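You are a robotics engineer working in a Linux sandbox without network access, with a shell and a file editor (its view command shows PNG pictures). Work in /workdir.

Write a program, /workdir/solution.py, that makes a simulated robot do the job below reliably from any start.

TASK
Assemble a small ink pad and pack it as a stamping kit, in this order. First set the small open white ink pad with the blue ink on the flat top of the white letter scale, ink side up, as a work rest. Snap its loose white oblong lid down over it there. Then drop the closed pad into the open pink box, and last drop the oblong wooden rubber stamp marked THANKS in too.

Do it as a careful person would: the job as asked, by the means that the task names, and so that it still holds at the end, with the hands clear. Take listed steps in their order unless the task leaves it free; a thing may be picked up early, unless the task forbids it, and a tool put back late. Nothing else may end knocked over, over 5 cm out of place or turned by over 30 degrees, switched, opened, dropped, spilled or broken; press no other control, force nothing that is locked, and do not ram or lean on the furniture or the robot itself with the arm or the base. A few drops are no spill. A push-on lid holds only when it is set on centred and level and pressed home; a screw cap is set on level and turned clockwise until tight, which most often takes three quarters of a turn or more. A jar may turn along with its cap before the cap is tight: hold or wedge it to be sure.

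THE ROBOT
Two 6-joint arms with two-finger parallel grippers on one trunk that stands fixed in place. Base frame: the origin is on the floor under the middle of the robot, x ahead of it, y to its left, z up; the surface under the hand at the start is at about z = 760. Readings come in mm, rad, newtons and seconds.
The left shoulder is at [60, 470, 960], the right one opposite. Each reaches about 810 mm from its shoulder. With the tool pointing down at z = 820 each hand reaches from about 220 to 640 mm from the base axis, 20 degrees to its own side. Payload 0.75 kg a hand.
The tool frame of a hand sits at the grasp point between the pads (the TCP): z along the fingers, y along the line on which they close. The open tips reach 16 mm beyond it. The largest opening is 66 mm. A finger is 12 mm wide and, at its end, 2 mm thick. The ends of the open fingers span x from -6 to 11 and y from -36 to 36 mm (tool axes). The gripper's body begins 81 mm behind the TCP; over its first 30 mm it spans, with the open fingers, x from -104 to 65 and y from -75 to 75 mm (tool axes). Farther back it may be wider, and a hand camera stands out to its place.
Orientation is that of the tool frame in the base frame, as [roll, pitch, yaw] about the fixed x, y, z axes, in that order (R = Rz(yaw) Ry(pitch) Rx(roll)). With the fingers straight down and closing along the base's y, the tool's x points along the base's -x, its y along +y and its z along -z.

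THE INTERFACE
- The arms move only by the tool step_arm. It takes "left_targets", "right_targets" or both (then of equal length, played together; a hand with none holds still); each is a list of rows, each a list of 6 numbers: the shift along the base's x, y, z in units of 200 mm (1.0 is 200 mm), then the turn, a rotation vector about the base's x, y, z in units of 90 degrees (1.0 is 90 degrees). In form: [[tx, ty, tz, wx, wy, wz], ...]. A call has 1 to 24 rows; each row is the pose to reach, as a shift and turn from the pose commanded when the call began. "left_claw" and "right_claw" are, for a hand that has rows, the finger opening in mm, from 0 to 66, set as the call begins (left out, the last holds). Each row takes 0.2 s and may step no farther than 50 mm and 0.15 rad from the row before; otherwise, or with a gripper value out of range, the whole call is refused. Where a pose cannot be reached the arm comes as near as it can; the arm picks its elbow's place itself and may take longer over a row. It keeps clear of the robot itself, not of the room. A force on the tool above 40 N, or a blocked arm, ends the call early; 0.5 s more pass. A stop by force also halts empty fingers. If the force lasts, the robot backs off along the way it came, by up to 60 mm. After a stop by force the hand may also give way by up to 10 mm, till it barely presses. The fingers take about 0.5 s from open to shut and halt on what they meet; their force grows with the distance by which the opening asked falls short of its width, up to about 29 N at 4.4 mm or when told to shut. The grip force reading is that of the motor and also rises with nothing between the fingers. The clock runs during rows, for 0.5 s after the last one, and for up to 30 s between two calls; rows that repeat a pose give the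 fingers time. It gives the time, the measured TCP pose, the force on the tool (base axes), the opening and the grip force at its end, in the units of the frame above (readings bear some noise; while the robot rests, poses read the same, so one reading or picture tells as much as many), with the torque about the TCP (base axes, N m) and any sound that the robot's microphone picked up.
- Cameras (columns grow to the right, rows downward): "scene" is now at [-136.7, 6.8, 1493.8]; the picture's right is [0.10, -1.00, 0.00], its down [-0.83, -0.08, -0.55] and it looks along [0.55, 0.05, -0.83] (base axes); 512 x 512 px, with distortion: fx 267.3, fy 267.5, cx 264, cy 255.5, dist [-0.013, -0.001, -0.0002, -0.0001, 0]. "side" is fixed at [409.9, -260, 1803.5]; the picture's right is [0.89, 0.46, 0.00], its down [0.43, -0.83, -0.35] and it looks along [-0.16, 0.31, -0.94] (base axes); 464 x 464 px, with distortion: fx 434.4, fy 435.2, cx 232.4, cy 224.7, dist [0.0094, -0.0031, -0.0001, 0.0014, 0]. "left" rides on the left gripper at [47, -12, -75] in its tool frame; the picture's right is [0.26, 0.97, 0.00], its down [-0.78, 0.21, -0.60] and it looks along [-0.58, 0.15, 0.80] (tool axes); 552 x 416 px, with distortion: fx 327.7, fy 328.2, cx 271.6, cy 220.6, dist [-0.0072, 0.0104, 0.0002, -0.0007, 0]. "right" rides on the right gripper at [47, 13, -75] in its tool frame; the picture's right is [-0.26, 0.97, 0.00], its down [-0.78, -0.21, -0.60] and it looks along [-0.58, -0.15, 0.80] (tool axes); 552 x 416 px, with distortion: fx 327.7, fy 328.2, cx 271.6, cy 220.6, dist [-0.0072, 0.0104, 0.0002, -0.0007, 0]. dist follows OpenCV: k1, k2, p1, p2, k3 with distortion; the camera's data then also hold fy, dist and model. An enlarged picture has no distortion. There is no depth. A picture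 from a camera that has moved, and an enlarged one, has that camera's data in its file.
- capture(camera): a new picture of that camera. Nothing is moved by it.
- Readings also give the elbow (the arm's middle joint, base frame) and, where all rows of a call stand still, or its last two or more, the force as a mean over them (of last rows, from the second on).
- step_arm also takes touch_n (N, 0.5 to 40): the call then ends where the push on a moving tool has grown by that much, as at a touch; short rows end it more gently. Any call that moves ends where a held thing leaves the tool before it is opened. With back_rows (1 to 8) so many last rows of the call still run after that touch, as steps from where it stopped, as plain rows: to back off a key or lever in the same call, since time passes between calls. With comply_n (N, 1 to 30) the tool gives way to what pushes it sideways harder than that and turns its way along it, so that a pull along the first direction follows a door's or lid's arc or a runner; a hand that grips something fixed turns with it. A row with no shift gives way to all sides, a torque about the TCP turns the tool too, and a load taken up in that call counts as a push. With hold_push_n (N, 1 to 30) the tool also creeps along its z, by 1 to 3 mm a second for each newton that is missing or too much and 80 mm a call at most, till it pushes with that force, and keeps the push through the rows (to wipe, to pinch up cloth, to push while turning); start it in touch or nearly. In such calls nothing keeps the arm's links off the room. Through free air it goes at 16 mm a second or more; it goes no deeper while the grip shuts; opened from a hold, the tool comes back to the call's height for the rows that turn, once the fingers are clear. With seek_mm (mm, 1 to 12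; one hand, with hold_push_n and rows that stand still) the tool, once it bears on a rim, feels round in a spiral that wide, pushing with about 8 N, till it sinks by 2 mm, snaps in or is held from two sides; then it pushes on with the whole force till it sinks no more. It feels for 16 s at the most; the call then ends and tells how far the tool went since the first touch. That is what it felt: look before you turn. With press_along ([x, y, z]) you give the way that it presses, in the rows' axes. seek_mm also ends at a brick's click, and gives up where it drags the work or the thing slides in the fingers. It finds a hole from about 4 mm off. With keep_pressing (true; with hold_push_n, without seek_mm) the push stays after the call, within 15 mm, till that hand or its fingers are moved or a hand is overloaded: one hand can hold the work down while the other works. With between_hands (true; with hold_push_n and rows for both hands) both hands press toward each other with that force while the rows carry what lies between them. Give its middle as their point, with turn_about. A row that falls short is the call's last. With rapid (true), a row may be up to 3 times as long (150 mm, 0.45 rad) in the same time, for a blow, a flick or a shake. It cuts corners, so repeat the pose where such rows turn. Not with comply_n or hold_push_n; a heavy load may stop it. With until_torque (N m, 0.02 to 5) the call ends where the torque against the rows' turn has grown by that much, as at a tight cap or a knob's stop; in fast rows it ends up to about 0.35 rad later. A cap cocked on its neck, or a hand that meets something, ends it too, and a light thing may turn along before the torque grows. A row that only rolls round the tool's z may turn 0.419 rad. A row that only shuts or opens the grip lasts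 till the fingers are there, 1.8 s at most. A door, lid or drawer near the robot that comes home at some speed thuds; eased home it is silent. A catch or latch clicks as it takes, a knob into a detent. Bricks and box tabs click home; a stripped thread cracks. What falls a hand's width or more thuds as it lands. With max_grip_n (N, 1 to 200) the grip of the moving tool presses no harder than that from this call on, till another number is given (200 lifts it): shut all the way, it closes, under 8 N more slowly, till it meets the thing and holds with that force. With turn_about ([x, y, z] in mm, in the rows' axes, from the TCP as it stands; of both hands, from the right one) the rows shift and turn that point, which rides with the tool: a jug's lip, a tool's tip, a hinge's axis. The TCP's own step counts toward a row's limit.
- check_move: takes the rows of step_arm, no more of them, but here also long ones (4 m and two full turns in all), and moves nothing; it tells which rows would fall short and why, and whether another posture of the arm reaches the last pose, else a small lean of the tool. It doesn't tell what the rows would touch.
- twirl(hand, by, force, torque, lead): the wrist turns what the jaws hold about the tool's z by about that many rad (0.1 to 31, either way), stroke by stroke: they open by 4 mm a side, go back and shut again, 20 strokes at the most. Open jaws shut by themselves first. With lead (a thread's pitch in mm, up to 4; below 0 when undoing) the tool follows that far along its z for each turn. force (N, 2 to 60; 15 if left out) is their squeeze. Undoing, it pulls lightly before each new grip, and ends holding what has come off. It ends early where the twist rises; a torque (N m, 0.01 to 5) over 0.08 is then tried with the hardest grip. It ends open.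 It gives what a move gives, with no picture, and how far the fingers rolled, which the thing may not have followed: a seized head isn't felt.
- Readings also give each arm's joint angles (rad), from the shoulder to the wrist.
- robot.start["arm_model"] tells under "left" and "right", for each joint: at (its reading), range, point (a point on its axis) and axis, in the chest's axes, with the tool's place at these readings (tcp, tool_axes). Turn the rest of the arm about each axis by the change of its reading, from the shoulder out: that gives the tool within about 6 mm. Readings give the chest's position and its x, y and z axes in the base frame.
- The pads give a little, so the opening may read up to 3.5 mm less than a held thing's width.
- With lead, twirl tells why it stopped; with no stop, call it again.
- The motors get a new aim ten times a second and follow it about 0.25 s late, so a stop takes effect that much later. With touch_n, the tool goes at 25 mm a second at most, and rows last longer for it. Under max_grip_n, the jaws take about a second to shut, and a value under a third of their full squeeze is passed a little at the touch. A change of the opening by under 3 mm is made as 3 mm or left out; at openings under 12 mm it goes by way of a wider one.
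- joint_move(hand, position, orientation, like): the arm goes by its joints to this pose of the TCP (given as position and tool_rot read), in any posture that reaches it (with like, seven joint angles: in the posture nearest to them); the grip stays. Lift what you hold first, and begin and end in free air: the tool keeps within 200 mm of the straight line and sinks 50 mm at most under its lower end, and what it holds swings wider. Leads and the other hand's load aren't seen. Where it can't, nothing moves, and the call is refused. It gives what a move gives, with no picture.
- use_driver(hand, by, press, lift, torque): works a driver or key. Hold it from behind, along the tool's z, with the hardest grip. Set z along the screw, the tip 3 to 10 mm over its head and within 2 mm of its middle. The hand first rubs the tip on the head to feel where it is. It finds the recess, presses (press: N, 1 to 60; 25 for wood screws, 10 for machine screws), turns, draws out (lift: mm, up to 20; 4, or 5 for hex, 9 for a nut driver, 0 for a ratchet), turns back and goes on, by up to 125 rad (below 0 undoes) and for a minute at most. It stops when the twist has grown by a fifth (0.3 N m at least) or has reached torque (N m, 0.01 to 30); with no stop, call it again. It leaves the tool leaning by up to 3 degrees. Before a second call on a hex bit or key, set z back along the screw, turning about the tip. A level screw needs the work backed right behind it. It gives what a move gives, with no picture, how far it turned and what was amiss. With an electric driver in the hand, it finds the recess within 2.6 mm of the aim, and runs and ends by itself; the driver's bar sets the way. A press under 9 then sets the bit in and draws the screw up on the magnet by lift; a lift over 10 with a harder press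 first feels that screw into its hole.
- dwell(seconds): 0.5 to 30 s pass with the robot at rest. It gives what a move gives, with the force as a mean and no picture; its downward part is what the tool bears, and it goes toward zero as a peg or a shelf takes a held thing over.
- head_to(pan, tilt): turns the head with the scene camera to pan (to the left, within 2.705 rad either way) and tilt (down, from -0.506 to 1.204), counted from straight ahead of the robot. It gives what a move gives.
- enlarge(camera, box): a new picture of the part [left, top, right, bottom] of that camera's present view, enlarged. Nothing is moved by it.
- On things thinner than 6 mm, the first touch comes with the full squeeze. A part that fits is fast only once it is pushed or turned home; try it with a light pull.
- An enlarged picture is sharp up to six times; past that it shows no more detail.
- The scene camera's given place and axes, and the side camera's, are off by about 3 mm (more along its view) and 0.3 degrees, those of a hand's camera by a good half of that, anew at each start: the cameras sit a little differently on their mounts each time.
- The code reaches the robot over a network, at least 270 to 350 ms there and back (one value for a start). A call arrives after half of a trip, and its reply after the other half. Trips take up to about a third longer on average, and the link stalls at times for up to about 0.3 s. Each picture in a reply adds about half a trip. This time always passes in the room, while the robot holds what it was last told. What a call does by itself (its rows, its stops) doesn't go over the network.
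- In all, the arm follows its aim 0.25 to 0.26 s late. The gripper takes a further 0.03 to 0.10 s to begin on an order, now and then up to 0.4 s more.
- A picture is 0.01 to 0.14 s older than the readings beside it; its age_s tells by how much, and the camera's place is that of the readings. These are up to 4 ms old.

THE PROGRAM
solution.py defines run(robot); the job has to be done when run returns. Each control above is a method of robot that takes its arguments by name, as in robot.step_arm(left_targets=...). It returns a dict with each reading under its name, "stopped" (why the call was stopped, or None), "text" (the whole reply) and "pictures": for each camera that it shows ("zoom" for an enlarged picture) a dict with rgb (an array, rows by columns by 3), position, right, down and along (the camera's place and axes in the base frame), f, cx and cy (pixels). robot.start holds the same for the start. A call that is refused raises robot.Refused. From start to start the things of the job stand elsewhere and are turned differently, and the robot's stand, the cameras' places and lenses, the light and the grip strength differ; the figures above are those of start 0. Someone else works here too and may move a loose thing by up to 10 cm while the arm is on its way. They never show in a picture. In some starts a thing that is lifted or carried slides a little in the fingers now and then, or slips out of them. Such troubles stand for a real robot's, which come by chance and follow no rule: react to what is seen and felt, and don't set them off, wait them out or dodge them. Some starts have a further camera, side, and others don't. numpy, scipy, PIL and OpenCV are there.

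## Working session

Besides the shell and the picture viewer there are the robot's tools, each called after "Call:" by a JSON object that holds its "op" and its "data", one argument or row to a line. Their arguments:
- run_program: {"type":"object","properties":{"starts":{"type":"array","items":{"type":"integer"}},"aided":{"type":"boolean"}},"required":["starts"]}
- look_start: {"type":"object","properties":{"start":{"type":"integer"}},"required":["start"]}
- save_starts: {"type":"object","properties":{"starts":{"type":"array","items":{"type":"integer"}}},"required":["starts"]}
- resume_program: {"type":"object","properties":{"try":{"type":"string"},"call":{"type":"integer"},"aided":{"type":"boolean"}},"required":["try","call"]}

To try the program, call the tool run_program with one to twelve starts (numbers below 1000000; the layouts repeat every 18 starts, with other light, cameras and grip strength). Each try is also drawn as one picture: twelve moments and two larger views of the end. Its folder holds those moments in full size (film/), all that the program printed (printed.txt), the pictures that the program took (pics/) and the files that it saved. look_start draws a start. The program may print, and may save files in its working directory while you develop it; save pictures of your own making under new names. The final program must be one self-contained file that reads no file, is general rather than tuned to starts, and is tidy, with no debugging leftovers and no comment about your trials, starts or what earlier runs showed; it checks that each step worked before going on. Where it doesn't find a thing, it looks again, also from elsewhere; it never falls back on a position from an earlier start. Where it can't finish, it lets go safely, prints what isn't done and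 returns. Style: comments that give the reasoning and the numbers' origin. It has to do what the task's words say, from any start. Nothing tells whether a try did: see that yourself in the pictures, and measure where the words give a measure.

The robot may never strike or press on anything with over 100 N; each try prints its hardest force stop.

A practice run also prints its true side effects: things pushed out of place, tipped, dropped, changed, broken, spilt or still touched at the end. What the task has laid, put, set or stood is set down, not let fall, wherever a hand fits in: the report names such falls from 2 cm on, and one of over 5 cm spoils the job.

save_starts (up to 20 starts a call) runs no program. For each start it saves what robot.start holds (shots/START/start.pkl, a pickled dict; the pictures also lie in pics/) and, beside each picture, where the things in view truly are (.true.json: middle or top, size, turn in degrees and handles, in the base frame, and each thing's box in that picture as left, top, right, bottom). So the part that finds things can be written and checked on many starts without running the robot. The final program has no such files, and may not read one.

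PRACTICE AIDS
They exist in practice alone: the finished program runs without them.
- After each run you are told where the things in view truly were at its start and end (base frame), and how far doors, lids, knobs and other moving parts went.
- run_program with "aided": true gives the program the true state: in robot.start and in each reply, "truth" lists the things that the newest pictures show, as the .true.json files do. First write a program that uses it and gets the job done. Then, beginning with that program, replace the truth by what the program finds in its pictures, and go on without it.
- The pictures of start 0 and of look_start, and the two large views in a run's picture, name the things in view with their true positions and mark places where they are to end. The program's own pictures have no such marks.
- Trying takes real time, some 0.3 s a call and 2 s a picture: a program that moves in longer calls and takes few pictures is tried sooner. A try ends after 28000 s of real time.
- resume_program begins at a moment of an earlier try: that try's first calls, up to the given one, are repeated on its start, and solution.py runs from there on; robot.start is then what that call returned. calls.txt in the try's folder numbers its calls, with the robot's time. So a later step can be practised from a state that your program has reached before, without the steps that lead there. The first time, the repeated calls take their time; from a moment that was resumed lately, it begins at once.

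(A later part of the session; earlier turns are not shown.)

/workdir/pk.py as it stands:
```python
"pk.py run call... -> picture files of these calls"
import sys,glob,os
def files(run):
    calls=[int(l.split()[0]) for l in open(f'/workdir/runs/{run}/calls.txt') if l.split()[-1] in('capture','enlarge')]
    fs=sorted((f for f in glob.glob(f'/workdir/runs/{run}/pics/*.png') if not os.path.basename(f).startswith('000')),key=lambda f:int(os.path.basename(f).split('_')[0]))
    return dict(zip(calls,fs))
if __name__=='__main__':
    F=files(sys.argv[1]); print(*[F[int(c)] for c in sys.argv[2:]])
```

```bash
cd /workdir && cat runs/043_start190/printed.txt | head -30; grep -n "search\|look\|Tumbled" runs/043_start190/log.txt | cut -c1-200 | sed -n 1,80p; cat wrap.py
```

```text
105 Setback: dropped on purpose
169 Setback: dropped on purpose
237 Setback: not to be seen: stamp
274 Setback: the stamp is not where it was
313 Setback: the fingers missed the stamp
364 Setback: the fingers missed the stamp
398 Setback: the fingers missed the stamp
431 Setback: the stamp is not where it was
493 Setback: not to be seen: stamp
529 Setback: the stamp is not where it was
603 Setback: not to be seen: stamp
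630 Setback: the stamp is not where it was
703 Setback: not to be seen: stamp
731 Setback: the stamp is not where it was
803 Setback: not to be seen: stamp
831 Setback: the stamp is not where it was
903 Setback: not to be seen: stamp
905 Not done: drop the stamp into the box
12:[23 31s]  look ink pad True 1 [431.4 373.5 760. ] y63.9 t0.0 err [-3.7 -3.9 -0.5][-0.9 -0.2 -0.2] new [-3.7 -3.9 -0.5][-0.9 -0.2 -0.2] j5 0.91 sh [1.0, 1.0] TRUE [435.0, 377.0] z760.0 y-26.0 t0
14:[25 35s]  look ink pad True 1 [431.7 373.1 760. ] y63.9 t0.0 err [-3.4 -3.7 -0.4][-0.9 -0.3 -0.1] new [-0.   0.  -0.1][-0.1 -0.  -0. ] j5 0.80 sh [0.9, 0.9] TRUE [435.0, 377.0] z760.0 y-26.0 t0
36:[52 94s]  look lid True 1 [457.2  39.6 760. ] y-0.0 t0.0 err [-3.6 -1.1 -0. ][-0.8  0.4 -0.6] new [3.1 2.1 0.8][ 0.1 -0.2  0.1] j5 1.11 sh [1.0, 1.0] TRUE [460.0, 40.0] z760.0 y-90.0 t0
38:[55 99s]  look lid True 1 [457.   39.4 760. ] y-0.2 t0.0 err [-3.4 -1.3  0.1][-0.7  0.5 -0.6] new [ 0.  -0.1 -0.1][0.1 0.1 0. ] j5 1.02 sh [1.0, 1.0] TRUE [460.0, 40.0] z760.0 y-90.0 t0
46:[65 118s]  look ink pad True 1 [391.2 167.  778. ] y-42.4 t0.0 err [-1.8 -3.3  2.3][-1.1  0.2  0.2] new [ 1.3 -3.1  2. ][-0.4  0.   0.4] j5 0.65 sh [1.0, 1.0] TRUE [394.0, 168.0] z778.0 y-133.0 t0
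56:[76 135s]  look ink pad False 2 [391.2 167.  778. ] y-42.4 t0.0 err [-1.8 -3.2  2.2][-1.1  0.2  0.2] new [0. 0. 0.][-0. -0. -0.] j5 0.63 sh [0.62, 0.0] TRUE [355.0, 121.0] z812.0 y-132.0 t0
71:[97 181s]  look closed pad True 1 [392.8 167.1 778. ] y-42.7 t0.0 err [-3.1 -2.8 -0.8][-1.4  0.  -0.1] new [-1.1  1.4 -2.5][-0.1 -0.1 -0.1] j5 1.07 sh [1.0, 1.0] TRUE [395.0, 168.0] z784.0 y-133.0 
73:[99 184s]  look closed pad True 1 [392.2 167.2 778. ] y-42.7 t0.0 err [-3.  -2.8 -0.7][-1.3 -0.2 -0. ] new [-0.1 -0.1 -0.2][ 0.1 -0.1 -0. ] j5 0.99 sh [1.0, 1.0] TRUE [395.0, 168.0] z784.0 y-133.0 
91:[124 238s]  look closed pad True 1 [352.3  33.4 760. ] y-76.0 t0.0 err [-1.4 -2.1  0.1][-1.4 -0.1  0.1] new [ 1.5 -0.1 -0.3][-0.2  0.1 -0. ] j5 0.77 sh [1.0, 1.0] TRUE [353.0, 33.0] z766.0 y-166.0 
93:[126 242s]  look closed pad True 1 [352.2  33.7 760. ] y-76.1 t0.0 err [-1.1 -2.   0.4][-1.4 -0.   0.2] new [ 0.1 -0.   0.2][ 0.   0.1 -0. ] j5 0.72 sh [1.0, 1.0] TRUE [353.0, 33.0] z766.0 y-166.0 
101:[135 255s]  look box False 2 [310.9 -79.6 760. ] y-14.1 t0.0 err [-2.8 -2.2  0.1][-1.4  0.4 -0.4] new [0. 0. 0.][ 0.  0. -0.] j5 0.91 sh [0.12, 0.12] TRUE [310.0, -80.0] z760.0 y-104.0 t0
108:[145 279s]  look closed pad True 1 [329.4 -85.3 764. ] y-104.4 t0.0 err [-2.4 -2.3  0.8][-1.3  0.6 -0.3] new [ 0.3 -0.1  0.5][ 0.1  0.1 -0. ] j5 0.88 sh [1.0, 1.0] TRUE [331.0, -84.0] z770.0 y165.
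118:[159 319s]  look stamp True 1 [ 317.7 -231.1  760. ] y-68.1 t0.0 err [-1.  -3.7  0.8][ 2.1  3.7 -5.8] new [-1.  -3.7  0.8][ 2.1  3.7 -5.8] j5 0.89 sh [1.0, 1.0] TRUE [318.0, -232.0] z760.0 y111.0 
120:[162 324s]  look stamp True 1 [ 317.8 -231.4  760. ] y-68.0 t0.0 err [ 0.3 -6.2 -0. ][ 0.3  3.6 -6.5] new [0.2 0.9 0.2][-1.1  0.2  0. ] j5 0.71 sh [1.0, 1.0] TRUE [318.0, -232.0] z760.0 y111.0 t0
137:[188 382s]  look stamp False 2 [ 312. -157.  760.] y-93.4 t0.0 err [ 3.  -2.8  1.4][ 1.2  4.4 -5.6] new [0. 0. 0.][-0.  0. -0.] j5 0.58 sh [0.0, 0.0] TRUE [460.0, -93.0] z0.0 y-74.0 t180
159:[253 545s]  look stamp False 2 [ 312. -157.  760.] y-93.4 t0.0 err [13.2  2.4  8. ][ 3.5  2.9 -5.6] new [0. 0. 0.][-0.  0.  0.] j5 0.57 sh [0.36, 0.35] TRUE [460.0, -93.0] z0.0 y-74.0 t180
167:[271 600s]  look stamp True 1 [616.9 -75.3 760. ] y-111.9 t0.0 err [  7.9 -10.1   2.3][ 3.4  4.4 -3.4] new [-0.   0.   0.6][-0. -0.  0.] j5 0.64 sh [0.75, 0.56] TRUE [460.0, -93.0] z0.0 y-74.0 t18
169:[274 603s]  look stamp False 2 [616.9 -75.3 760. ] y-111.9 t0.0 err [  8.4 -11.1   1.5][ 3.3  4.4 -3.6] new [0. 0. 0.][0. 0. 0.] j5 0.56 sh [0.59, 0.58] TRUE [460.0, -93.0] z0.0 y-74.0 t180
175:[283 627s]  glance stamp False Tumbled [616.9 -75.3 760. ] y-111.9 t0.0 TRUE [460.0, -93.0] z0.0 y-74.0 t180
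178:[293 655s]  look stamp True 2 [610.4 -96.8 770.2] y-110.3 t0.0 err [ 7.8 -9.1  3.7][ 3.7  4.1 -3.7] new [0. 0. 0.][-0. -0. -0.] j5 0.65 sh [0.59, 0.59] TRUE [460.0, -93.0] z0.0 y-74.0 t180
183:[297 663s]  look stamp True 2 [ 605.9 -113.5  775.2] y-110.7 t0.0 err [ 7.6 -8.8  4.4][ 3.7  4.  -3.6] new [0. 0. 0.][ 0.  0. -0.] j5 0.70 sh [0.74, 0.7] TRUE [460.0, -93.0] z0.0 y-74.0 t180
185:[300 668s]  look stamp True 2 [ 603.4 -120.2  776.7] y-110.6 t0.0 err [ 7.6 -8.5  4.6][ 3.8  3.9 -3.6] new [0. 0. 0.][-0. -0. -0.] j5 0.69 sh [0.86, 0.67] TRUE [460.0, -93.0] z0.0 y-74.0 t180
187:[305 677s]  look stamp True 2 [ 603.2 -118.9  760. ] y-110.8 t0.0 err [ 8.  -9.5 -3.5][ 3.7  4.1 -3.6] new [-0.  -0.  -7.3][ 0. -0.  0.] j5 0.66 sh [0.91, 0.85] TRUE [460.0, -93.0] z0.0 y-74.0 t18
189:[307 683s]  look stamp True 1 [ 600.7 -127.   760. ] y-110.7 t0.0 err [ 8.2 -8.3 -8.8][ 3.9  3.8 -3.8] new [ 0.  -0.  -6.5][ 0.  0. -0.] j5 0.67 sh [0.85, 0.77] TRUE [460.0, -93.0] z0.0 y-74.0 t18
191:[309 687s]  look stamp True 1 [ 603.2 -118.5  760. ] y-110.6 t0.0 err [ 7.6 -9.3 -2.7][ 3.7  4.  -3.7] new [-0.  -0.   7.4][ 0. -0.  0.] j5 0.66 sh [0.86, 0.86] TRUE [460.0, -93.0] z0.0 y-74.0 t18
201:[324 720s]  glance stamp False Tumbled [ 602.6 -116.6  760. ] y-110.2 t0.0 TRUE [460.0, -93.0] z0.0 y-74.0 t180
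204:[334 746s]  look stamp False 2 [ 602.6 -116.6  760. ] y-110.2 t0.0 err [ 7.5 -8.8 -2.5][ 3.8  4.  -3.4] new [0. 0. 0.][-0.  0. -0.] j5 0.70 sh [0.72, 0.64] TRUE [460.0, -93.0] z0.0 y-74.0 t180
210:[346 787s]  look stamp True 2 [ 602.4 -117.8  760. ] y-110.9 t0.0 err [ 7.8 -8.6 -8.2][ 3.7  4.  -3.6] new [-0.  -0.  -5.9][ 0. -0.  0.] j5 0.67 sh [0.92, 0.77] TRUE [460.0, -93.0] z0.0 y-74.0 t18
212:[348 792s]  look stamp True 1 [ 598.8 -128.6  760. ] y-110.5 t0.0 err [  8.   -8.2 -10.2][ 3.9  3.8 -3.8] new [ 0.  -0.  -2.9][ 0.  0. -0.] j5 0.67 sh [0.85, 0.77] TRUE [460.0, -93.0] z0.0 y-74.0 
214:[352 797s]  look stamp True 2 [ 615.3 -122.6  760. ] y-110.6 t0.0 err [  7.5  -9.4 -11.9][ 3.8  3.9 -3.8] new [ 0.   0.  -0.5][-0.  0.  0.] j5 0.65 sh [0.85, 0.79] TRUE [460.0, -93.0] z0.0 y-74.0 
216:[355 802s]  look stamp True 2 [ 603.1 -131.   760. ] y-110.6 t0.0 err [  7.3  -8.2 -12.8][ 4.   3.8 -3.5] new [-0.  -0.  -1.7][ 0. -0.  0.] j5 0.72 sh [0.93, 0.93] TRUE [460.0, -93.0] z0.0 y-74.0 
218:[357 807s]  look stamp True 1 [ 600.1 -131.7  760. ] y-110.6 t0.0 err [  7.8  -7.9 -12.4][ 4.   3.7 -3.7] new [-0.  -0.  -0.3][ 0. -0. -0.] j5 0.70 sh [0.86, 0.77] TRUE [460.0, -93.0] z0.0 y-74.0 
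220:[360 811s]  look stamp True 2 [ 614.1 -125.   760. ] y-110.5 t0.0 err [  7.2  -9.4 -14.7][ 3.8  4.  -3.7] new [ 0.   0.  -0.4][-0.  0.  0.] j5 0.66 sh [0.87, 0.87] TRUE [460.0, -93.0] z0.0 y-74.0 
230:[375 847s]  glance stamp False Tumbled [ 613.  -125.5  760. ] y-110.4 t0.0 TRUE [460.0, -93.0] z0.0 y-74.0 t180
233:[384 874s]  look stamp True 1 [ 605.9 -122.7  760. ] y-110.7 t0.0 err [  7.6  -8.3 -12.2][ 4.   3.8 -3.5] new [-0.  -0.   1.1][ 0. -0. -0.] j5 0.71 sh [0.65, 0.61] TRUE [460.0, -93.0] z0.0 y-74.0 
238:[387 878s]  look stamp True 1 [ 602.1 -126.7  760. ] y-110.7 t0.0 err [  7.8  -8.2 -13.3][ 4.   3.8 -3.6] new [-0.  -0.  -1.2][ 0. -0. -0.] j5 0.70 sh [0.8, 0.69] TRUE [460.0, -93.0] z0.0 y-74.0 t
240:[393 886s]  look stamp True 2 [ 617. -132.  760.] y-110.7 t0.0 err [  7.1  -9.5 -10.6][ 3.8  4.  -3.6] new [ 0.  -0.   4.3][0. 0. 0.] j5 0.67 sh [0.9, 0.85] TRUE [460.0, -93.0] z0.0 y-74.0 t180
250:[409 922s]  glance stamp False Tumbled [ 617.9 -132.   760. ] y-110.4 t0.0 TRUE [460.0, -93.0] z0.0 y-74.0 t180
253:[418 946s]  look stamp False 2 [ 617.9 -132.   760. ] y-110.4 t0.0 err [  4.   -7.5 -12. ][ 3.8  4.3 -2.9] new [0. 0. 0.][-0.  0.  0.] j5 0.88 sh [0.57, 0.57] TRUE [460.0, -93.0] z0.0 y-74.0 t180
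260:[431 986s]  look stamp False 2 [ 616.3 -510.9  760. ] y-57.3 t0.0 err [ -7.1  -6.2 -20. ][ 4.4  3.2 -4.4] new [0. 0. 0.][ 0. -0.  0.] j5 1.02 sh [0.43, 0.31] TRUE [460.0, -93.0] z0.0 y-74.0 t180
266:[439 1003s]  glance stamp False Tumbled [ 616.3 -510.9  760. ] y-57.3 t0.0 TRUE [460.0, -93.0] z0.0 y-74.0 t180
269:[448 1023s]  look stamp False 2 [ 616.3 -510.9  760. ] y-57.3 t0.0 err [ -4.6  -2.  -16.3][ 5.3  2.6 -3.1] new [0. 0. 0.][ 0. -0. -0.] j5 1.31 sh [0.16, 0.15] TRUE [460.0, -93.0] z0.0 y-74.0 t180
288:[498 1135s]  glance stamp False Tumbled [ 616.3 -510.9  760. ] y-57.3 t0.0 TRUE [460.0, -93.0] z0.0 y-74.0 t180
291:[507 1159s]  look stamp False 2 [ 616.3 -510.9  760. ] y-57.3 t0.0 err [ -7.   -5.8 -20.7][ 4.7  3.  -4.1] new [0. 0. 0.][-0.  0.  0.] j5 1.07 sh [0.53, 0.52] TRUE [460.0, -93.0] z0.0 y-74.0 t180
300:[529 1222s]  look stamp False 2 [589.4 -75.4 760. ] y-109.0 t0.0 err [  7.7  -8.6 -10.6][ 3.6  4.3 -3.5] new [0. 0. 0.][-0.  0.  0.] j5 0.67 sh [0.61, 0.61] TRUE [460.0, -93.0] z0.0 y-74.0 t180
306:[538 1246s]  glance stamp False Tumbled [589.4 -75.4 760. ] y-109.0 t0.0 TRUE [460.0, -93.0] z0.0 y-74.0 t180
309:[548 1273s]  look stamp False 2 [589.4 -75.4 760. ] y-109.0 t0.0 err [  7.8  -8.3 -10.5][ 3.6  4.3 -3.3] new [0. 0. 0.][-0. -0. -0.] j5 0.69 sh [0.45, 0.44] TRUE [460.0, -93.0] z0.0 y-74.0 t180
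328:[609 1423s]  glance stamp False Tumbled [589.4 -75.4 760. ] y-109.0 t0.0 TRUE [460.0, -93.0] z0.0 y-74.0 t180
331:[619 1451s]  look stamp False 2 [589.4 -75.4 760. ] y-109.0 t0.0 err [  7.9  -8.5 -10.4][ 3.6  4.2 -3.5] new [0. 0. 0.][-0. -0. -0.] j5 0.67 sh [0.62, 0.62] TRUE [460.0, -93.0] z0.0 y-74.0 t180
337:[630 1489s]  look stamp False 2 [589.5 -74.9 760. ] y-108.8 t0.0 err [  7.7  -8.3 -10.6][ 3.6  4.3 -3.3] new [0. 0. 0.][-0. -0. -0.] j5 0.70 sh [0.5, 0.44] TRUE [460.0, -93.0] z0.0 y-74.0 t180
343:[639 1511s]  glance stamp False Tumbled [589.5 -74.9 760. ] y-108.8 t0.0 TRUE [460.0, -93.0] z0.0 y-74.0 t180
346:[649 1538s]  look stamp False 2 [589.5 -74.9 760. ] y-108.8 t0.0 err [  3.3  -9.1 -17.2][ 2.7  5.1 -3.2] new [0. 0. 0.][0. 0. 0.] j5 0.82 sh [0.57, 0.56] TRUE [460.0, -93.0] z0.0 y-74.0 t180
365:[709 1682s]  glance stamp False Tumbled [589.5 -74.9 760. ] y-108.8 t0.0 TRUE [460.0, -93.0] z0.0 y-74.0 t180
368:[719 1711s]  look stamp False 2 [589.5 -74.9 760. ] y-108.8 t0.0 err [  7.8  -8.6 -10.4][ 3.6  4.2 -3.5] new [0. 0. 0.][-0.  0. -0.] j5 0.67 sh [0.61, 0.61] TRUE [460.0, -93.0] z0.0 y-74.0 t180
374:[731 1750s]  look stamp False 2 [589.4 -75.7 760. ] y-109.0 t0.0 err [  7.6  -8.4 -10.7][ 3.6  4.3 -3.3] new [0. 0. 0.][0. 0. 0.] j5 0.70 sh [0.46, 0.46] TRUE [460.0, -93.0] z0.0 y-74.0 t180
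380:[739 1771s]  glance stamp False Tumbled [589.4 -75.7 760. ] y-109.0 t0.0 TRUE [460.0, -93.0] z0.0 y-74.0 t180
383:[749 1797s]  look stamp False 2 [589.4 -75.7 760. ] y-109.0 t0.0 err [  3.3  -8.9 -16.9][ 2.7  5.1 -3.2] new [0. 0. 0.][-0. -0. -0.] j5 0.82 sh [0.63, 0.63] TRUE [460.0, -93.0] z0.0 y-74.0 t180
402:[809 1943s]  glance stamp False Tumbled [589.4 -75.7 760. ] y-109.0 t0.0 TRUE [460.0, -93.0] z0.0 y-74.0 t180
405:[819 1971s]  look stamp False 2 [589.4 -75.7 760. ] y-109.0 t0.0 err [  7.8  -8.6 -10.5][ 3.6  4.3 -3.5] new [0. 0. 0.][ 0. -0. -0.] j5 0.67 sh [0.62, 0.6] TRUE [460.0, -93.0] z0.0 y-74.0 t180
411:[831 2010s]  look stamp False 2 [590.1 -75.1 760. ] y-109.0 t0.0 err [  7.7  -8.4 -10.7][ 3.6  4.3 -3.3] new [0. 0. 0.][0. 0. 0.] j5 0.70 sh [0.44, 0.44] TRUE [460.0, -93.0] z0.0 y-74.0 t180
417:[839 2031s]  glance stamp False Tumbled [590.1 -75.1 760. ] y-109.0 t0.0 TRUE [460.0, -93.0] z0.0 y-74.0 t180
420:[849 2057s]  look stamp False 2 [590.1 -75.1 760. ] y-109.0 t0.0 err [  3.3  -8.9 -16.9][ 2.7  5.1 -3.2] new [0. 0. 0.][ 0. -0. -0.] j5 0.83 sh [0.61, 0.59] TRUE [460.0, -93.0] z0.0 y-74.0 t180
"dev wrapper: logs what the job does to log.txt"
import sys; sys.path.insert(0,'/workdir')
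import main, numpy as np, builtins, traceback, time
from main import *
np.set_printoptions(linewidth=250,suppress=True,precision=1)
T0=time.time(); OUT=None; N=[0]; T=[0]; TRUTH={}
def log(*a): print(f"[{N[0]} {T[0]:.0f}s]",*a,file=OUT,flush=True)
def P(p): return 'None' if p is None else f"{p[:3,3]} y{yaw_of(p)/DEG:.1f} t{tilt_of(p)/DEG:.1f}"
def D(d): return f"{d[:3]}{d[3:]/DEG}"
NAMES={'ink pad':'blue dye ink pad','lid':'blue dye pad lid','closed pad':'blue dye pad lid','stamp':'wooden stamp','box':'gift box','scale':'letter scale'}
def tr(t):
    x=TRUTH.get(NAMES[t.name]); return '' if not x else f"TRUE {x['centre'][:2]} z{x['foot_top_z'][0]} y{x['yaw']} t{x['tilt']}"
class Proxy:
    def __init__(s,r): s._r=r; s.start=r.start; s.Refused=r.Refused
    def __getattr__(s,n):
        f=getattr(s._r,n)
        def g(**k):
            o=f(**k); N[0]+=1; T[0]=o.get('time',T[0])
            if n in('capture','enlarge'):
                TRUTH.clear(); TRUTH.update({t['name']:t for t in o.get('truth',[]) if 'centre' in t})
            for l in o['text'].split('\n'):
                if l.startswith('heard') or 'short' in l: log('   !',l[:200])
            if o.get('stopped'): log('   STOPPED',o['stopped'])
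            return o
        return g
def hook(cls,name,after,before=None):
    f=getattr(cls,name)
    def g(self,*a,**k):
        b=before(self,*a,**k) if before else None; n=N[0]
        r=f(self,*a,**k); after(self,r,b,N[0]-n,*a,**k); return r
    setattr(cls,name,g)
F=lambda s: np.round(s.reply.get(s.side+'_mean force',s.reply[s.side+'_wrist_force']))
hook(Arm,'move',lambda s,r,b,n,goal,*a,**k: log('  move',s.side[0],n,goal[:3,3],D(difference(s.pose,goal)),'F',F(s),f's{s.stretch(goal):.0f}'))
hook(Arm,'lower',lambda s,r,b,n,goal,h: log('  lower',n,D(difference(s.pose,goal)),'F',F(s)))
hook(Arm,'press',lambda s,r,b,n,*f: log('  press',n-1,D(difference(s.pose,b)),'F',F(s)),lambda s,*f:s.pose)
hook(Arm,'fingers',lambda s,r,b,n,o,*a: log('  fingers',o,s.opening,s.reply[s.side+'_finger_force']))
hook(Arm,'check_mount',lambda s,r,b,n: n and log('  mount',s.mount_checked,(s.mount-b)[:3,3]),lambda s:s.mount)
hook(Job,'glance',lambda s,r,b,n,t,g: log(' glance',t.name,r,type(t.model).__name__,P(t.pose),tr(t)))
hook(Job,'search',lambda s,r,b,n,t: log(' SEARCH',t.name,r,P(t.pose),tr(t)))
hook(Job,'look',lambda s,r,b,n,arm,t,*a: log(' look',t.name,r,n,P(t.pose),'err',D(difference(arm.pose,arm.read)),'new',D(difference(arm.pose,b)),'j5 %.2f'%arm.joints[4],'sh',SH,tr(t)),lambda s,arm,*a:arm.pose)
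hook(Job,'check_grip',lambda s,r,b,n,arm: log(' grip',arm.held.name,'UNSEEN' if arm.grip is b else D(difference(arm.grip,b)),arm.grip[:3,3],'sh',SH,P(arm.pose@arm.grip),tr(arm.held)),lambda s,arm:arm.grip)
hook(Bench,'plan_drag',lambda s,r,b,n,a,t: log(' plan_drag',r))
for nm in('turn_over','draw_out','put_back','take','put_down','pack','work','rest_pad','snap_lid','seat_lid'):
    hook(Job,nm,lambda *a,**k:None,lambda s,*a,nm=nm,**k: log(nm.upper(),*[getattr(x,'name',getattr(x,'side','')) for x in a]))
SH=[]
_find=Model.find; _fit=Model.fit
def fit(self,*a):
    r=_fit(self,*a); SH.append(round(float(r[1]),2)); SH.sort(reverse=True); del SH[2:]; return r
def find(self,*a,**k): SH.clear(); return _find(self,*a,**k)
Model.fit=fit; Model.find=find
import os,json
def inject(robot):
    "practice only: let the held thing go at a chosen point of a carry (drops.json: [[thing, test on (p, gap to box, gap to scale)], ...] keyed by the box's x)"
    if not os.path.exists('/workdir/drops.json'): return
    plans=json.load(open('/workdir/drops.json')); key=str(int(next(t for t in robot.start['truth'] if t['name']=='gift box' and 'centre' in t)['centre'][0]))
    todo=list(plans.get(key,plans.get('*',[]))); log('DROPS',key,todo); J=[]
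    hook(Job,'__init__',lambda s,*a,**k: J.append(s))
    _follow=Arm.follow
    def follow(a,path):
        b=J[0].bench
        if todo and a.held and a.held.name==todo[0][0] and len(path)>3:
            fine=[p+(q-p)*k/5 for p,q in zip(path,path[1:]) for k in range(5)]
            for i,q in enumerate(fine[1:],1):
                p=a.pose_at(q)@a.grip; pts=apply(p,a.held.underside)
                gap=lambda t: 999 if t.pose is None else (np.abs(apply(inverse(t.pose),pts)[:,:2])-t.size[:2]/2).max(axis=1).min()
                if eval(todo[0][1],dict(z=p[2,3]-760,box=gap(b.box),scale=gap(b.scale),pad=gap(b.pad))):
                    _follow(a,path[:i//5+1]+[q,q]); log('INJECTED DROP',todo.pop(0),P(a.pose@a.grip))
                    a.fingers(OPEN); raise Setback('dropped on purpose')
        return _follow(a,path)
    Arm.follow=follow
def flips(robot):
    "practice only: turn things upside down first, or pop the lid (flips.json keyed by the box's x)"
    if not os.path.exists('/workdir/flips.json'): return
    plans=json.load(open('/workdir/flips.json')); key=str(int(next(t for t in robot.start['truth'] if t['name']=='gift box' and 'centre' in t)['centre'][0]))
    todo=list(plans.get(key,plans.get('*',[]))); log('FLIPS',key,todo)
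    _to=Bench.to_turn; Bench.to_turn=lambda b,t: t.name in todo or _to(b,t)
    _turn=Job.turn_over
    def turn(j,arm):
        t=arm.held
        if not _turn(j,arm): return False
        log('TURNED',np.round(arm.joints,2).tolist())
        for c in ('scene',arm.side): j.robot.capture(camera=c); log('  after',tr(t))
        if t.name in todo: todo.remove(t.name); j.bench.fell(t)
        return True
    Job.turn_over=turn
    _take=Job.take
    def take(j,arm,t):
        hard=t is j.bench.closed and 'pop' in todo and not j.heard("pop")
        if hard: t.tips,t.squeeze=0.5,200; log('INJECTED HARD GRIP')
        _take(j,arm,t)
        if hard:
            t.tips,t.squeeze=3,12
            if j.heard("pop"): todo.remove('pop')
    Job.take=take
def run(robot):
    global OUT; OUT=open('log.txt','w')
    def pr(*a): log('PRINT',*a); builtins.print(N[0],*a)
    main.print=pr
    inject(robot); flips(robot)
    try: main.run(Proxy(robot))
    except Exception: log(traceback.format_exc()); raise
    finally: log('CPU',round(time.process_time()),'WALL',round(time.time()-T0))
```

View /workdir/runs/043_start190/film.png

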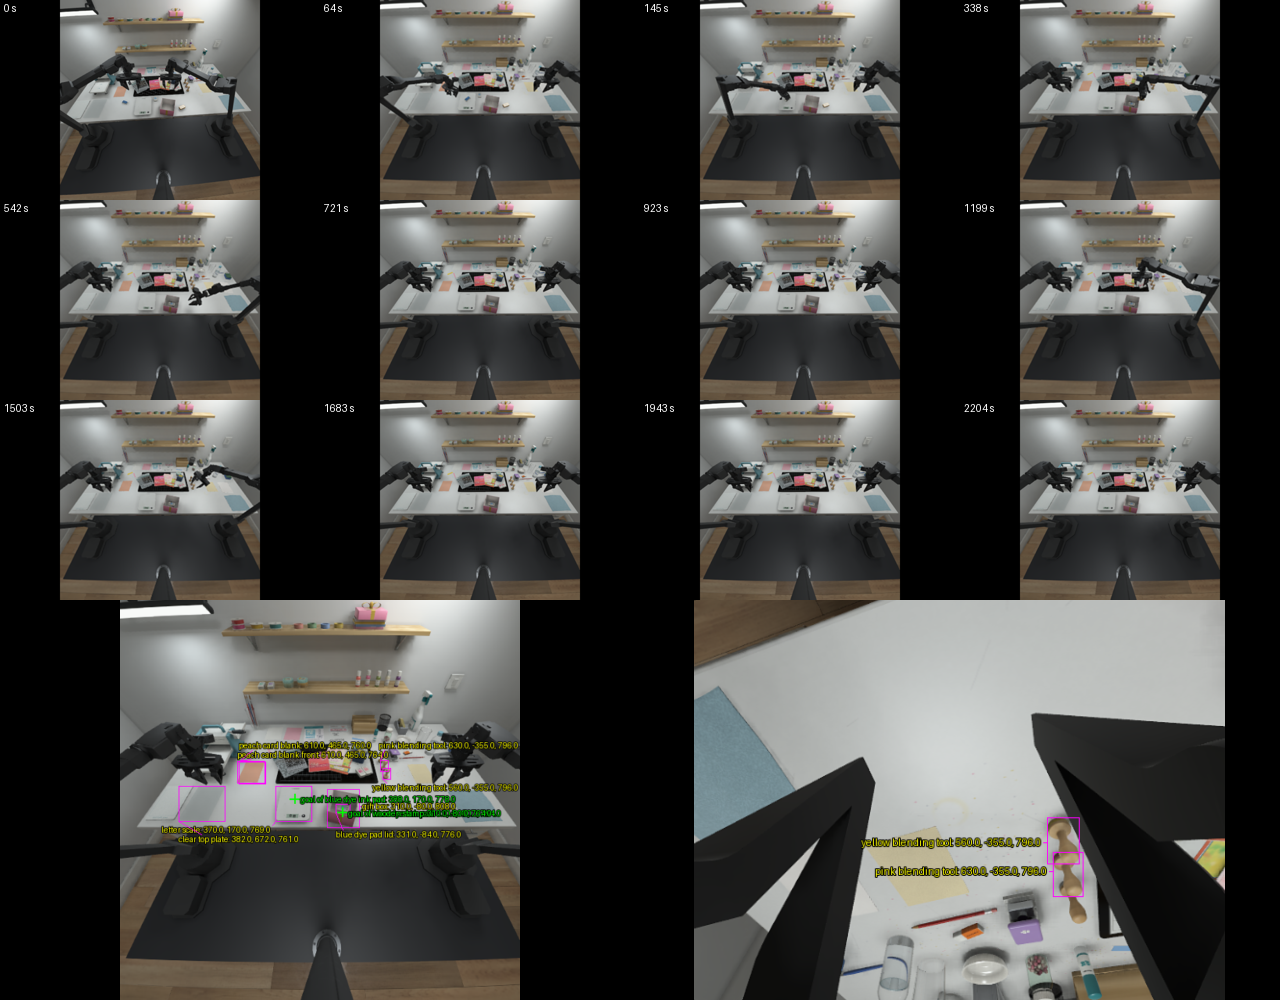

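```bash
cd /workdir && cat sheet.py; grep -n "capture\|enlarge" runs/043_start190/calls.txt | awk '{print $1,$2,$NF}' | sed -n 1,400p | awk -F: '{print $2}' | awk '$1>254 && $1<312' | tr '\n' ';'; grep -n "SEARCH" runs/043_start190/log.txt | cut -c1-160
```

```text
import sys
from PIL import Image,ImageDraw
def sheet(files,out,cols=3,scale=1.0):
    ims=[Image.open(f).convert('RGB') for f in files]
    w=int(max(i.width for i in ims)*scale);h=int(max(i.height for i in ims)*scale)
    rows=(len(ims)+cols-1)//cols
    W=Image.new('RGB',(w*cols,h*rows))
    for k,(i,f) in enumerate(zip(ims,files)):
        if scale!=1: i=i.resize((int(i.width*scale),int(i.height*scale)),Image.LANCZOS)
        ImageDraw.Draw(i).text((3,3),'/'.join(f.split('/')[-3::2]),fill=(255,255,0))
        W.paste(i,((k%cols)*w,(k//cols)*h))
    W.save(out)
if __name__=='__main__':
    sheet(sys.argv[4:],sys.argv[1],int(sys.argv[2]),float(sys.argv[3]))
259 572.0 capture;260 573.9 enlarge;262 577.5 capture;263 579.2 enlarge;265 583.5 capture;266 585.2 enlarge;271 600.2 enlarge;273 603.7 enlarge;274 604.8 capture;280 627.8 capture;281 628.4 enlarge;282 629.1 enlarge;283 629.7 enlarge;284 630.8 enlarge;285 631.3 enlarge;286 633.0 enlarge;292 655.6 enlarge;293 656.7 capture;296 663.2 enlarge;297 663.8 capture;299 668.5 enlarge;300 669.1 capture;304 677.5 enlarge;305 678.4 capture;307 683.8 enlarge;309 687.4 enlarge;151:[237 509s]  SEARCH stamp False [ 312. -157.  760.] y-93.4 t0.0 TRUE [460.0, -93.0] z0.0 y-74.0 t180
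163:[266 583s]  SEARCH stamp True [615.4 -69.1 760. ] y-110.1 t0.0 TRUE [460.0, -93.0] z0.0 y-74.0 t180
179:[293 655s]  SEARCH stamp True [610.4 -96.8 770.2] y-110.3 t0.0 TRUE [460.0, -93.0] z0.0 y-74.0 t180
206:[339 764s]  SEARCH stamp True [601.  -93.2 760. ] y-110.6 t0.0 TRUE [460.0, -93.0] z0.0 y-74.0 t180
234:[384 874s]  SEARCH stamp True [ 605.9 -122.7  760. ] y-110.7 t0.0 TRUE [460.0, -93.0] z0.0 y-74.0 t180
256:[425 970s]  SEARCH stamp True [ 616.3 -510.9  760. ] y-57.3 t0.0 TRUE [460.0, -93.0] z0.0 y-74.0 t180
283:[493 1132s]  SEARCH stamp False [ 616.3 -510.9  760. ] y-57.3 t0.0 TRUE [460.0, -93.0] z0.0 y-74.0 t180
296:[522 1199s]  SEARCH stamp True [589.4 -75.4 760. ] y-109.0 t0.0 TRUE [460.0, -93.0] z0.0 y-74.0 t180
323:[603 1419s]  SEARCH stamp False [589.4 -75.4 760. ] y-109.0 t0.0 TRUE [460.0, -93.0] z0.0 y-74.0 t180
333:[624 1472s]  SEARCH stamp True [589.5 -74.9 760. ] y-108.8 t0.0 TRUE [460.0, -93.0] z0.0 y-74.0 t180
360:[703 1678s]  SEARCH stamp False [589.5 -74.9 760. ] y-108.8 t0.0 TRUE [460.0, -93.0] z0.0 y-74.0 t180
370:[725 1732s]  SEARCH stamp True [589.4 -75.7 760. ] y-109.0 t0.0 TRUE [460.0, -93.0] z0.0 y-74.0 t180
397:[803 1938s]  SEARCH stamp False [589.4 -75.7 760. ] y-109.0 t0.0 TRUE [460.0, -93.0] z0.0 y-74.0 t180
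407:[825 1993s]  SEARCH stamp True [590.1 -75.1 760. ] y-109.0 t0.0 TRUE [460.0, -93.0] z0.0 y-74.0 t180
434:[903 2200s]  SEARCH stamp False [590.1 -75.1 760. ] y-109.0 t0.0 TRUE [460.0, -93.0] z0.0 y-74.0 t180
```

```bash
cd /workdir && python3 sheet.py /tmp/s190.png 3 0.8 $(python3 pk.py 043_start190 265 266 271 300 305 307)
```

```text
(no output)
```

View /tmp/s190.png

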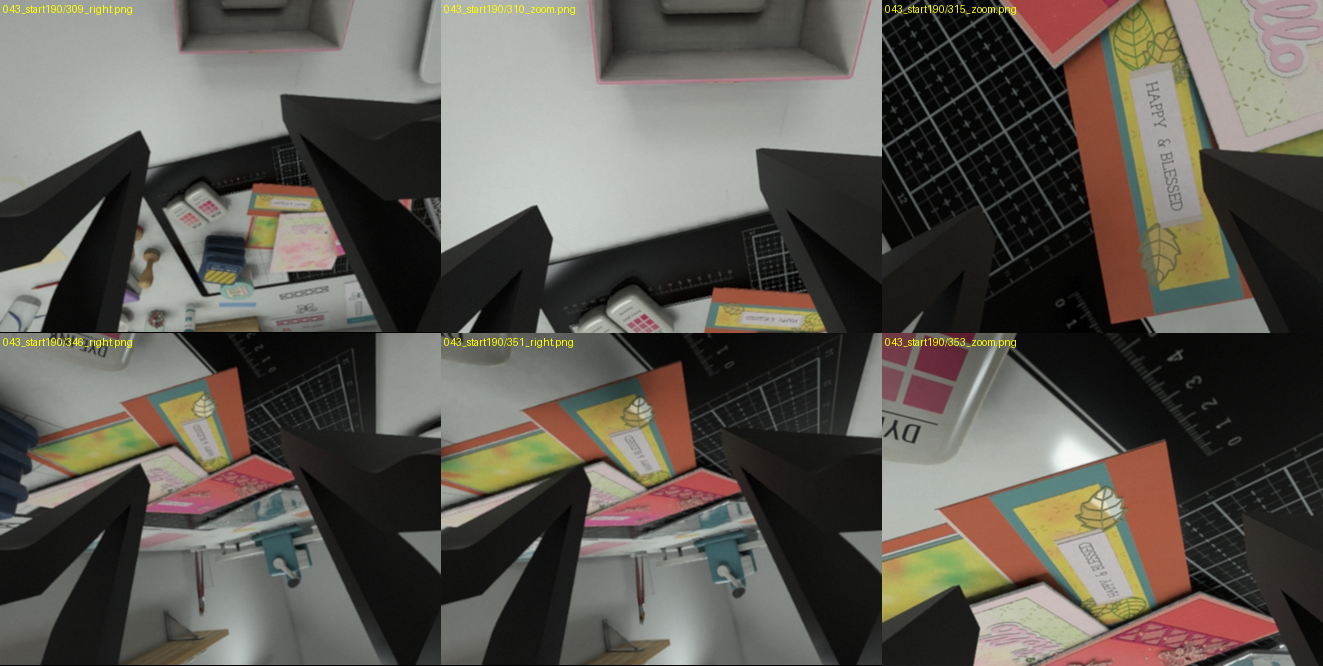

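```bash
cd /workdir && grep -n -A12 "INJECTED" runs/043_start190/log.txt | cut -c1-190 | tail -18; echo; grep -n -A12 "INJECTED" runs/043_start191/log.txt | cut -c1-190 | tail -32; cat drops_043.json; cat rep.py
```

```text
87-[119 217s]  glance stamp True Block [ 317.7 -231.1  760. ] y-68.1 t0.0 TRUE [318.0, -232.0] z760.0 y111.0 t0
88-[119 217s] TAKE left closed pad
89-[120 224s]   fingers 54.0 53.6 0.1
90-[123 238s]   move l 3 [343.3  69.5 841.8] [-0.4  1.3  0.7][ 0.3  0.  -0.1] F [-8. 11.  3.] s446
--
125:[168 339s] INJECTED DROP ['stamp', 'box<-25'] [ 311.8 -157.3  878.8] y-93.3 t9.0
126-[169 341s]    ! heard: thud
127-[169 341s]   fingers 54.0 54.0 0.1
128-[169 341s] PRINT Setback: dropped on purpose
129-[171 344s]   fingers 54.0 54.0 0.1
130-[174 357s]   move r 3 [ 283.5 -420.  1046. ] [-0.8  0.7 -0.1][ 0.1 -0.2  0.1] F [ 1.  1. -8.] s366
131-[175 358s] WORK
132-[177 358s]  glance box True Carton [310.9 -79.7 760. ] y-14.1 t0.0 TRUE [310.0, -80.0] z760.0 y-104.0 t0
133-[178 358s]  glance scale True Panel [369.  168.4 760. ] y-0.1 t0.0 TRUE [370.0, 170.0] z760.0 y-90.0 t0
134-[179 358s]  glance stamp False Block [ 312. -157.  760.] y-93.4 t0.0 TRUE [460.0, -93.0] z0.0 y-74.0 t180
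135-[183 365s]   fingers 54.0 54.0 0.1
136-[186 382s]   move r 3 [ 308.9 -210.   847.8] [0.1 0.7 1.5][ 0.5 -0.4  0. ] F [-8. -8.  3.] s330
137-[188 382s]  look stamp False 2 [ 312. -157.  760.] y-93.4 t0.0 err [ 3.  -2.8  1.4][ 1.2  4.4 -5.6] new [0. 0. 0.][-0.  0. -0.] j5 0.58 sh [0.0, 0.0] TRUE [460.0, -93.0] z0.0 y-74.0 t180

48:[68 116s] INJECTED DROP ['lid', 'pad<-5'] [370.6 134.1 815.3] y-41.9 t0.7
49-[69 118s]   fingers 54.0 54.2 0.1
50-[69 118s] PRINT Setback: dropped on purpose
51-[71 120s]   fingers 54.0 54.2 0.1
52-[73 132s]   move l 2 [ 283.5  420.  1046. ] [-0.6  0.7  0.6][-0.3 -0.2  0.1] F [  0.  -1. -10.] s366
53-[74 133s] WORK
54-[76 133s]  glance box True Carton [385.1 -93.8 760. ] y26.6 t0.0 TRUE [388.0, -90.0] z760.0 y27.0 t0
55-[77 133s]  glance scale True Panel [367.6 165.5 760. ] y-0.5 t0.0 TRUE [370.0, 170.0] z760.0 y-90.0 t0
56-[78 133s]  glance ink pad True Felt [384.9 166.7 778. ] y-42.9 t0.0 TRUE [389.0, 171.0] z778.0 y48.0 t0
57-[79 133s]  glance lid True Label [370.5 133.6 778. ] y-45.9 t0.0 TRUE [373.0, 137.0] z778.0 y-132.0 t10
58-[80 133s]  glance stamp True Block [ 437.3 -259.9  760. ] y-82.1 t0.0 TRUE [444.0, -258.0] z760.0 y98.0 t0
59-[80 133s] DRAW_OUT lid
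60-[81 140s]   fingers 54.0 54.2 0.1
--
130:[178 337s] INJECTED DROP ['closed pad', 'box<-22'] [325.4 -35.1 879.4] y-114.5 t6.9
131-[179 340s]   fingers 54.0 53.5 0.1
132-[179 340s] PRINT Setback: dropped on purpose
133-[180 341s]    ! heard: thud
134-[181 343s]   fingers 54.0 53.5 0.2
135-[184 356s]   move r 3 [ 283.5 -420.  1046. ] [3.  0.2 2.5][ 0.3 -0.8  0.1] F [8. 3. 0.] s367
136-[185 357s] WORK
137-[187 357s]  glance box True Carton [385.4 -93.8 760. ] y26.6 t0.0 TRUE [388.0, -90.0] z760.0 y27.0 t0
138-[188 357s]  glance scale True Panel [367.6 165.5 760. ] y-0.5 t0.0 TRUE [370.0, 170.0] z760.0 y-90.0 t0
139-[192 357s]  glance closed pad False Label [324.9 -36.4 760. ] y-114.5 t0.0 
140-[196 357s]  glance stamp True Block [ 437.3 -259.9  760. ] y-82.0 t0.0 TRUE [444.0, -258.0] z760.0 y98.0 t0
141-[199 380s]   move r 3 [ 338.9  -93.8 1006. ] [-3.2 -1.3 -3.4][-0.3  0.7 -0.2] F [-11. -16.  -6.] s529
142-[202 386s]   move r 1 [ 233.5 -130.  1006. ] [0.3 0.8 2.3][-0.2  0.  -0.2] F [ 8. 14.  4.] s454
{"328":[["closed pad","box<-12"],["stamp","box<-14"]],
 "376":[["ink pad","scale<-15"],["stamp","box<-20"]],
 "321":[["lid","scale<-12"],["stamp","box<-8"]],
 "336":[["closed pad","box<-18"],["stamp","z>90"]],
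 "310":[["closed pad","z>95"],["stamp","box<-25"]],
 "388":[["lid","pad<-5"],["closed pad","box<-22"],["stamp","box<-17"]]}
"rep.py RUN: compact view of recovery events"
import sys,re
for r in sys.argv[1:]:
    print('==',r); last=None
    for l in open(f'runs/{r}/log.txt'):
        if re.search('INJECT|PRINT|DRAW|plan_drag|SEARCH|PUT_BACK|STOPPED|Trace|look.*False|UNSEEN',l) or (last and re.search(r' look |TAKE',l)):
            last=re.search('INJECT|DRAW|plan_drag|SEARCH',l) or (last and 'TAKE' in l)
            l=re.sub(r'err .* sh ','sh ',l); l=re.sub(r' +',' ',l.strip()).replace('.0,',',').replace('.0 ',' ').replace('[ ','[')
            print(l[:150])
```

```bash
cd /workdir && grep -l "Tumbled" runs/*/log.txt; cat t19.py; cat t18.py | head -50; ls runs/043_start190/pics | head -5; cat runs/043_start190/pics/309_right.json
```

```text
runs/042_start178/log.txt
runs/043_start186/log.txt
runs/043_start187/log.txt
runs/043_start188/log.txt
runs/043_start189/log.txt
runs/043_start190/log.txt
"Shell: hits on flipped pads, false hits elsewhere"
import sys,pk,ds,re,glob,numpy as np
from main import *
def cases(r):
    F=pk.files(r); t=open(f'runs/{r}/log.txt').read()
    for m in re.finditer(r'\[(\d+) \d+s\]  (glance|look|grip) (lid|ink pad|closed pad) (.*)',t):
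        tr=re.search(r'TRUE \[([-\d.]+), ([-\d.]+)\] z([\d.]+) y([-\d.]+) t(\d+)',m[4])
        if tr and int(m[1]) in F: yield r,int(m[1]),m[2],m[3],F[int(m[1])],[float(x) for x in tr.groups()]
runs=[r.split('/')[1] for r in sorted(glob.glob('runs/02[2-8]_*/log.txt')+glob.glob('runs/03[6-9]_*/log.txt'))]
C=[c for r in runs for c in cases(r)]
flippy={c[0] for c in C if c[5][4]>150}
pos=[c for c in C if c[5][4]>170 and c[3]!='lid' and c[2]!='grip']
neg=[c for c in C if c[0] not in flippy and c[2]=='glance' and c[3]!='ink pad'][::3]+[c for c in C if c[0]=='039_start157' and c[2]!='grip']
def dense(m,p,q):
    px=p.project(apply(q,np.array([(x,y,m.top) for x in np.arange(-27,28,3) for y in np.arange(-12,13,3)]))); 
    return p.sample('tan',px).min(),p.sample('tan',px).max(),p.sample('dark',px).max(),p.sample('dark',px).std()
for name,S in (('pos',pos),('neg',neg)):
    R=[]
    for r,n,kind,th,f,(x,y,z,yaw,t) in S:
        p=Picture(ds.runpic(f)); m=Shell(2.5,16) if th=='closed pad' and name=='pos' else Shell(7,11.5)
        for zz in ([760 if z<775 else 778] if name=='pos' else [760,778]):
            q=[q for q in m.find(p,zz,FLAT if kind=='glance' else LEVEL) if Bench.in_front(q)]
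            if q: R.append((r[4:],n,kind,round(np.hypot(q[0][0,3]-x,q[0][1,3]-y)),*np.round(dense(m,p,q[0]),3).tolist()))
    print(name,len(S),len(R))
    for x in R[:24]: print('  ',*x)
import ds,pk,sys; from main import *
np.set_printoptions(precision=2,suppress=True,linewidth=200)
F=pk.files('037_start131'); m=Block(); E=lying(253.2,-240.1,760,8.5*DEG)
for c in (161,162,175,176,189,190,203,204,217,218):
    p=Picture(ds.runpic(F[c])); G=list(m.guesses(p,760))
    a=[m.fit(p,g,FREE) for g in G]; b=[m.fit(p,shifted(E,(x,y,0)),FREE) for x in(0,-12,12) for y in (0,-12,12)]
    q,s=max(a+b,key=lambda f:f[1])
    print(c,'guesses',len(G),np.array(sorted(s for _,s in a)[-1:]),'grid',np.array([s for _,s in b]),difference(q,E)[:3],round(tilt_of(q)/DEG),m.plausible(p,q))
000_left.json
000_left.png
000_right.json
000_right.png
000_scene.json
{"position": [311.7, -115.0, 1078.0], "right": [0.1935, 0.981, 0.0049], "down": [0.7321, -0.1477, 0.665], "along": [0.6532, -0.1251, -0.7469], "f": 327.7, "cx": 271.6, "cy": 220.6, "fy": 328.2, "dist": [-0.0072, 0.0104, 0.0002, -0.0007, 0], "model": "radial", "age_s": 0.034}
```

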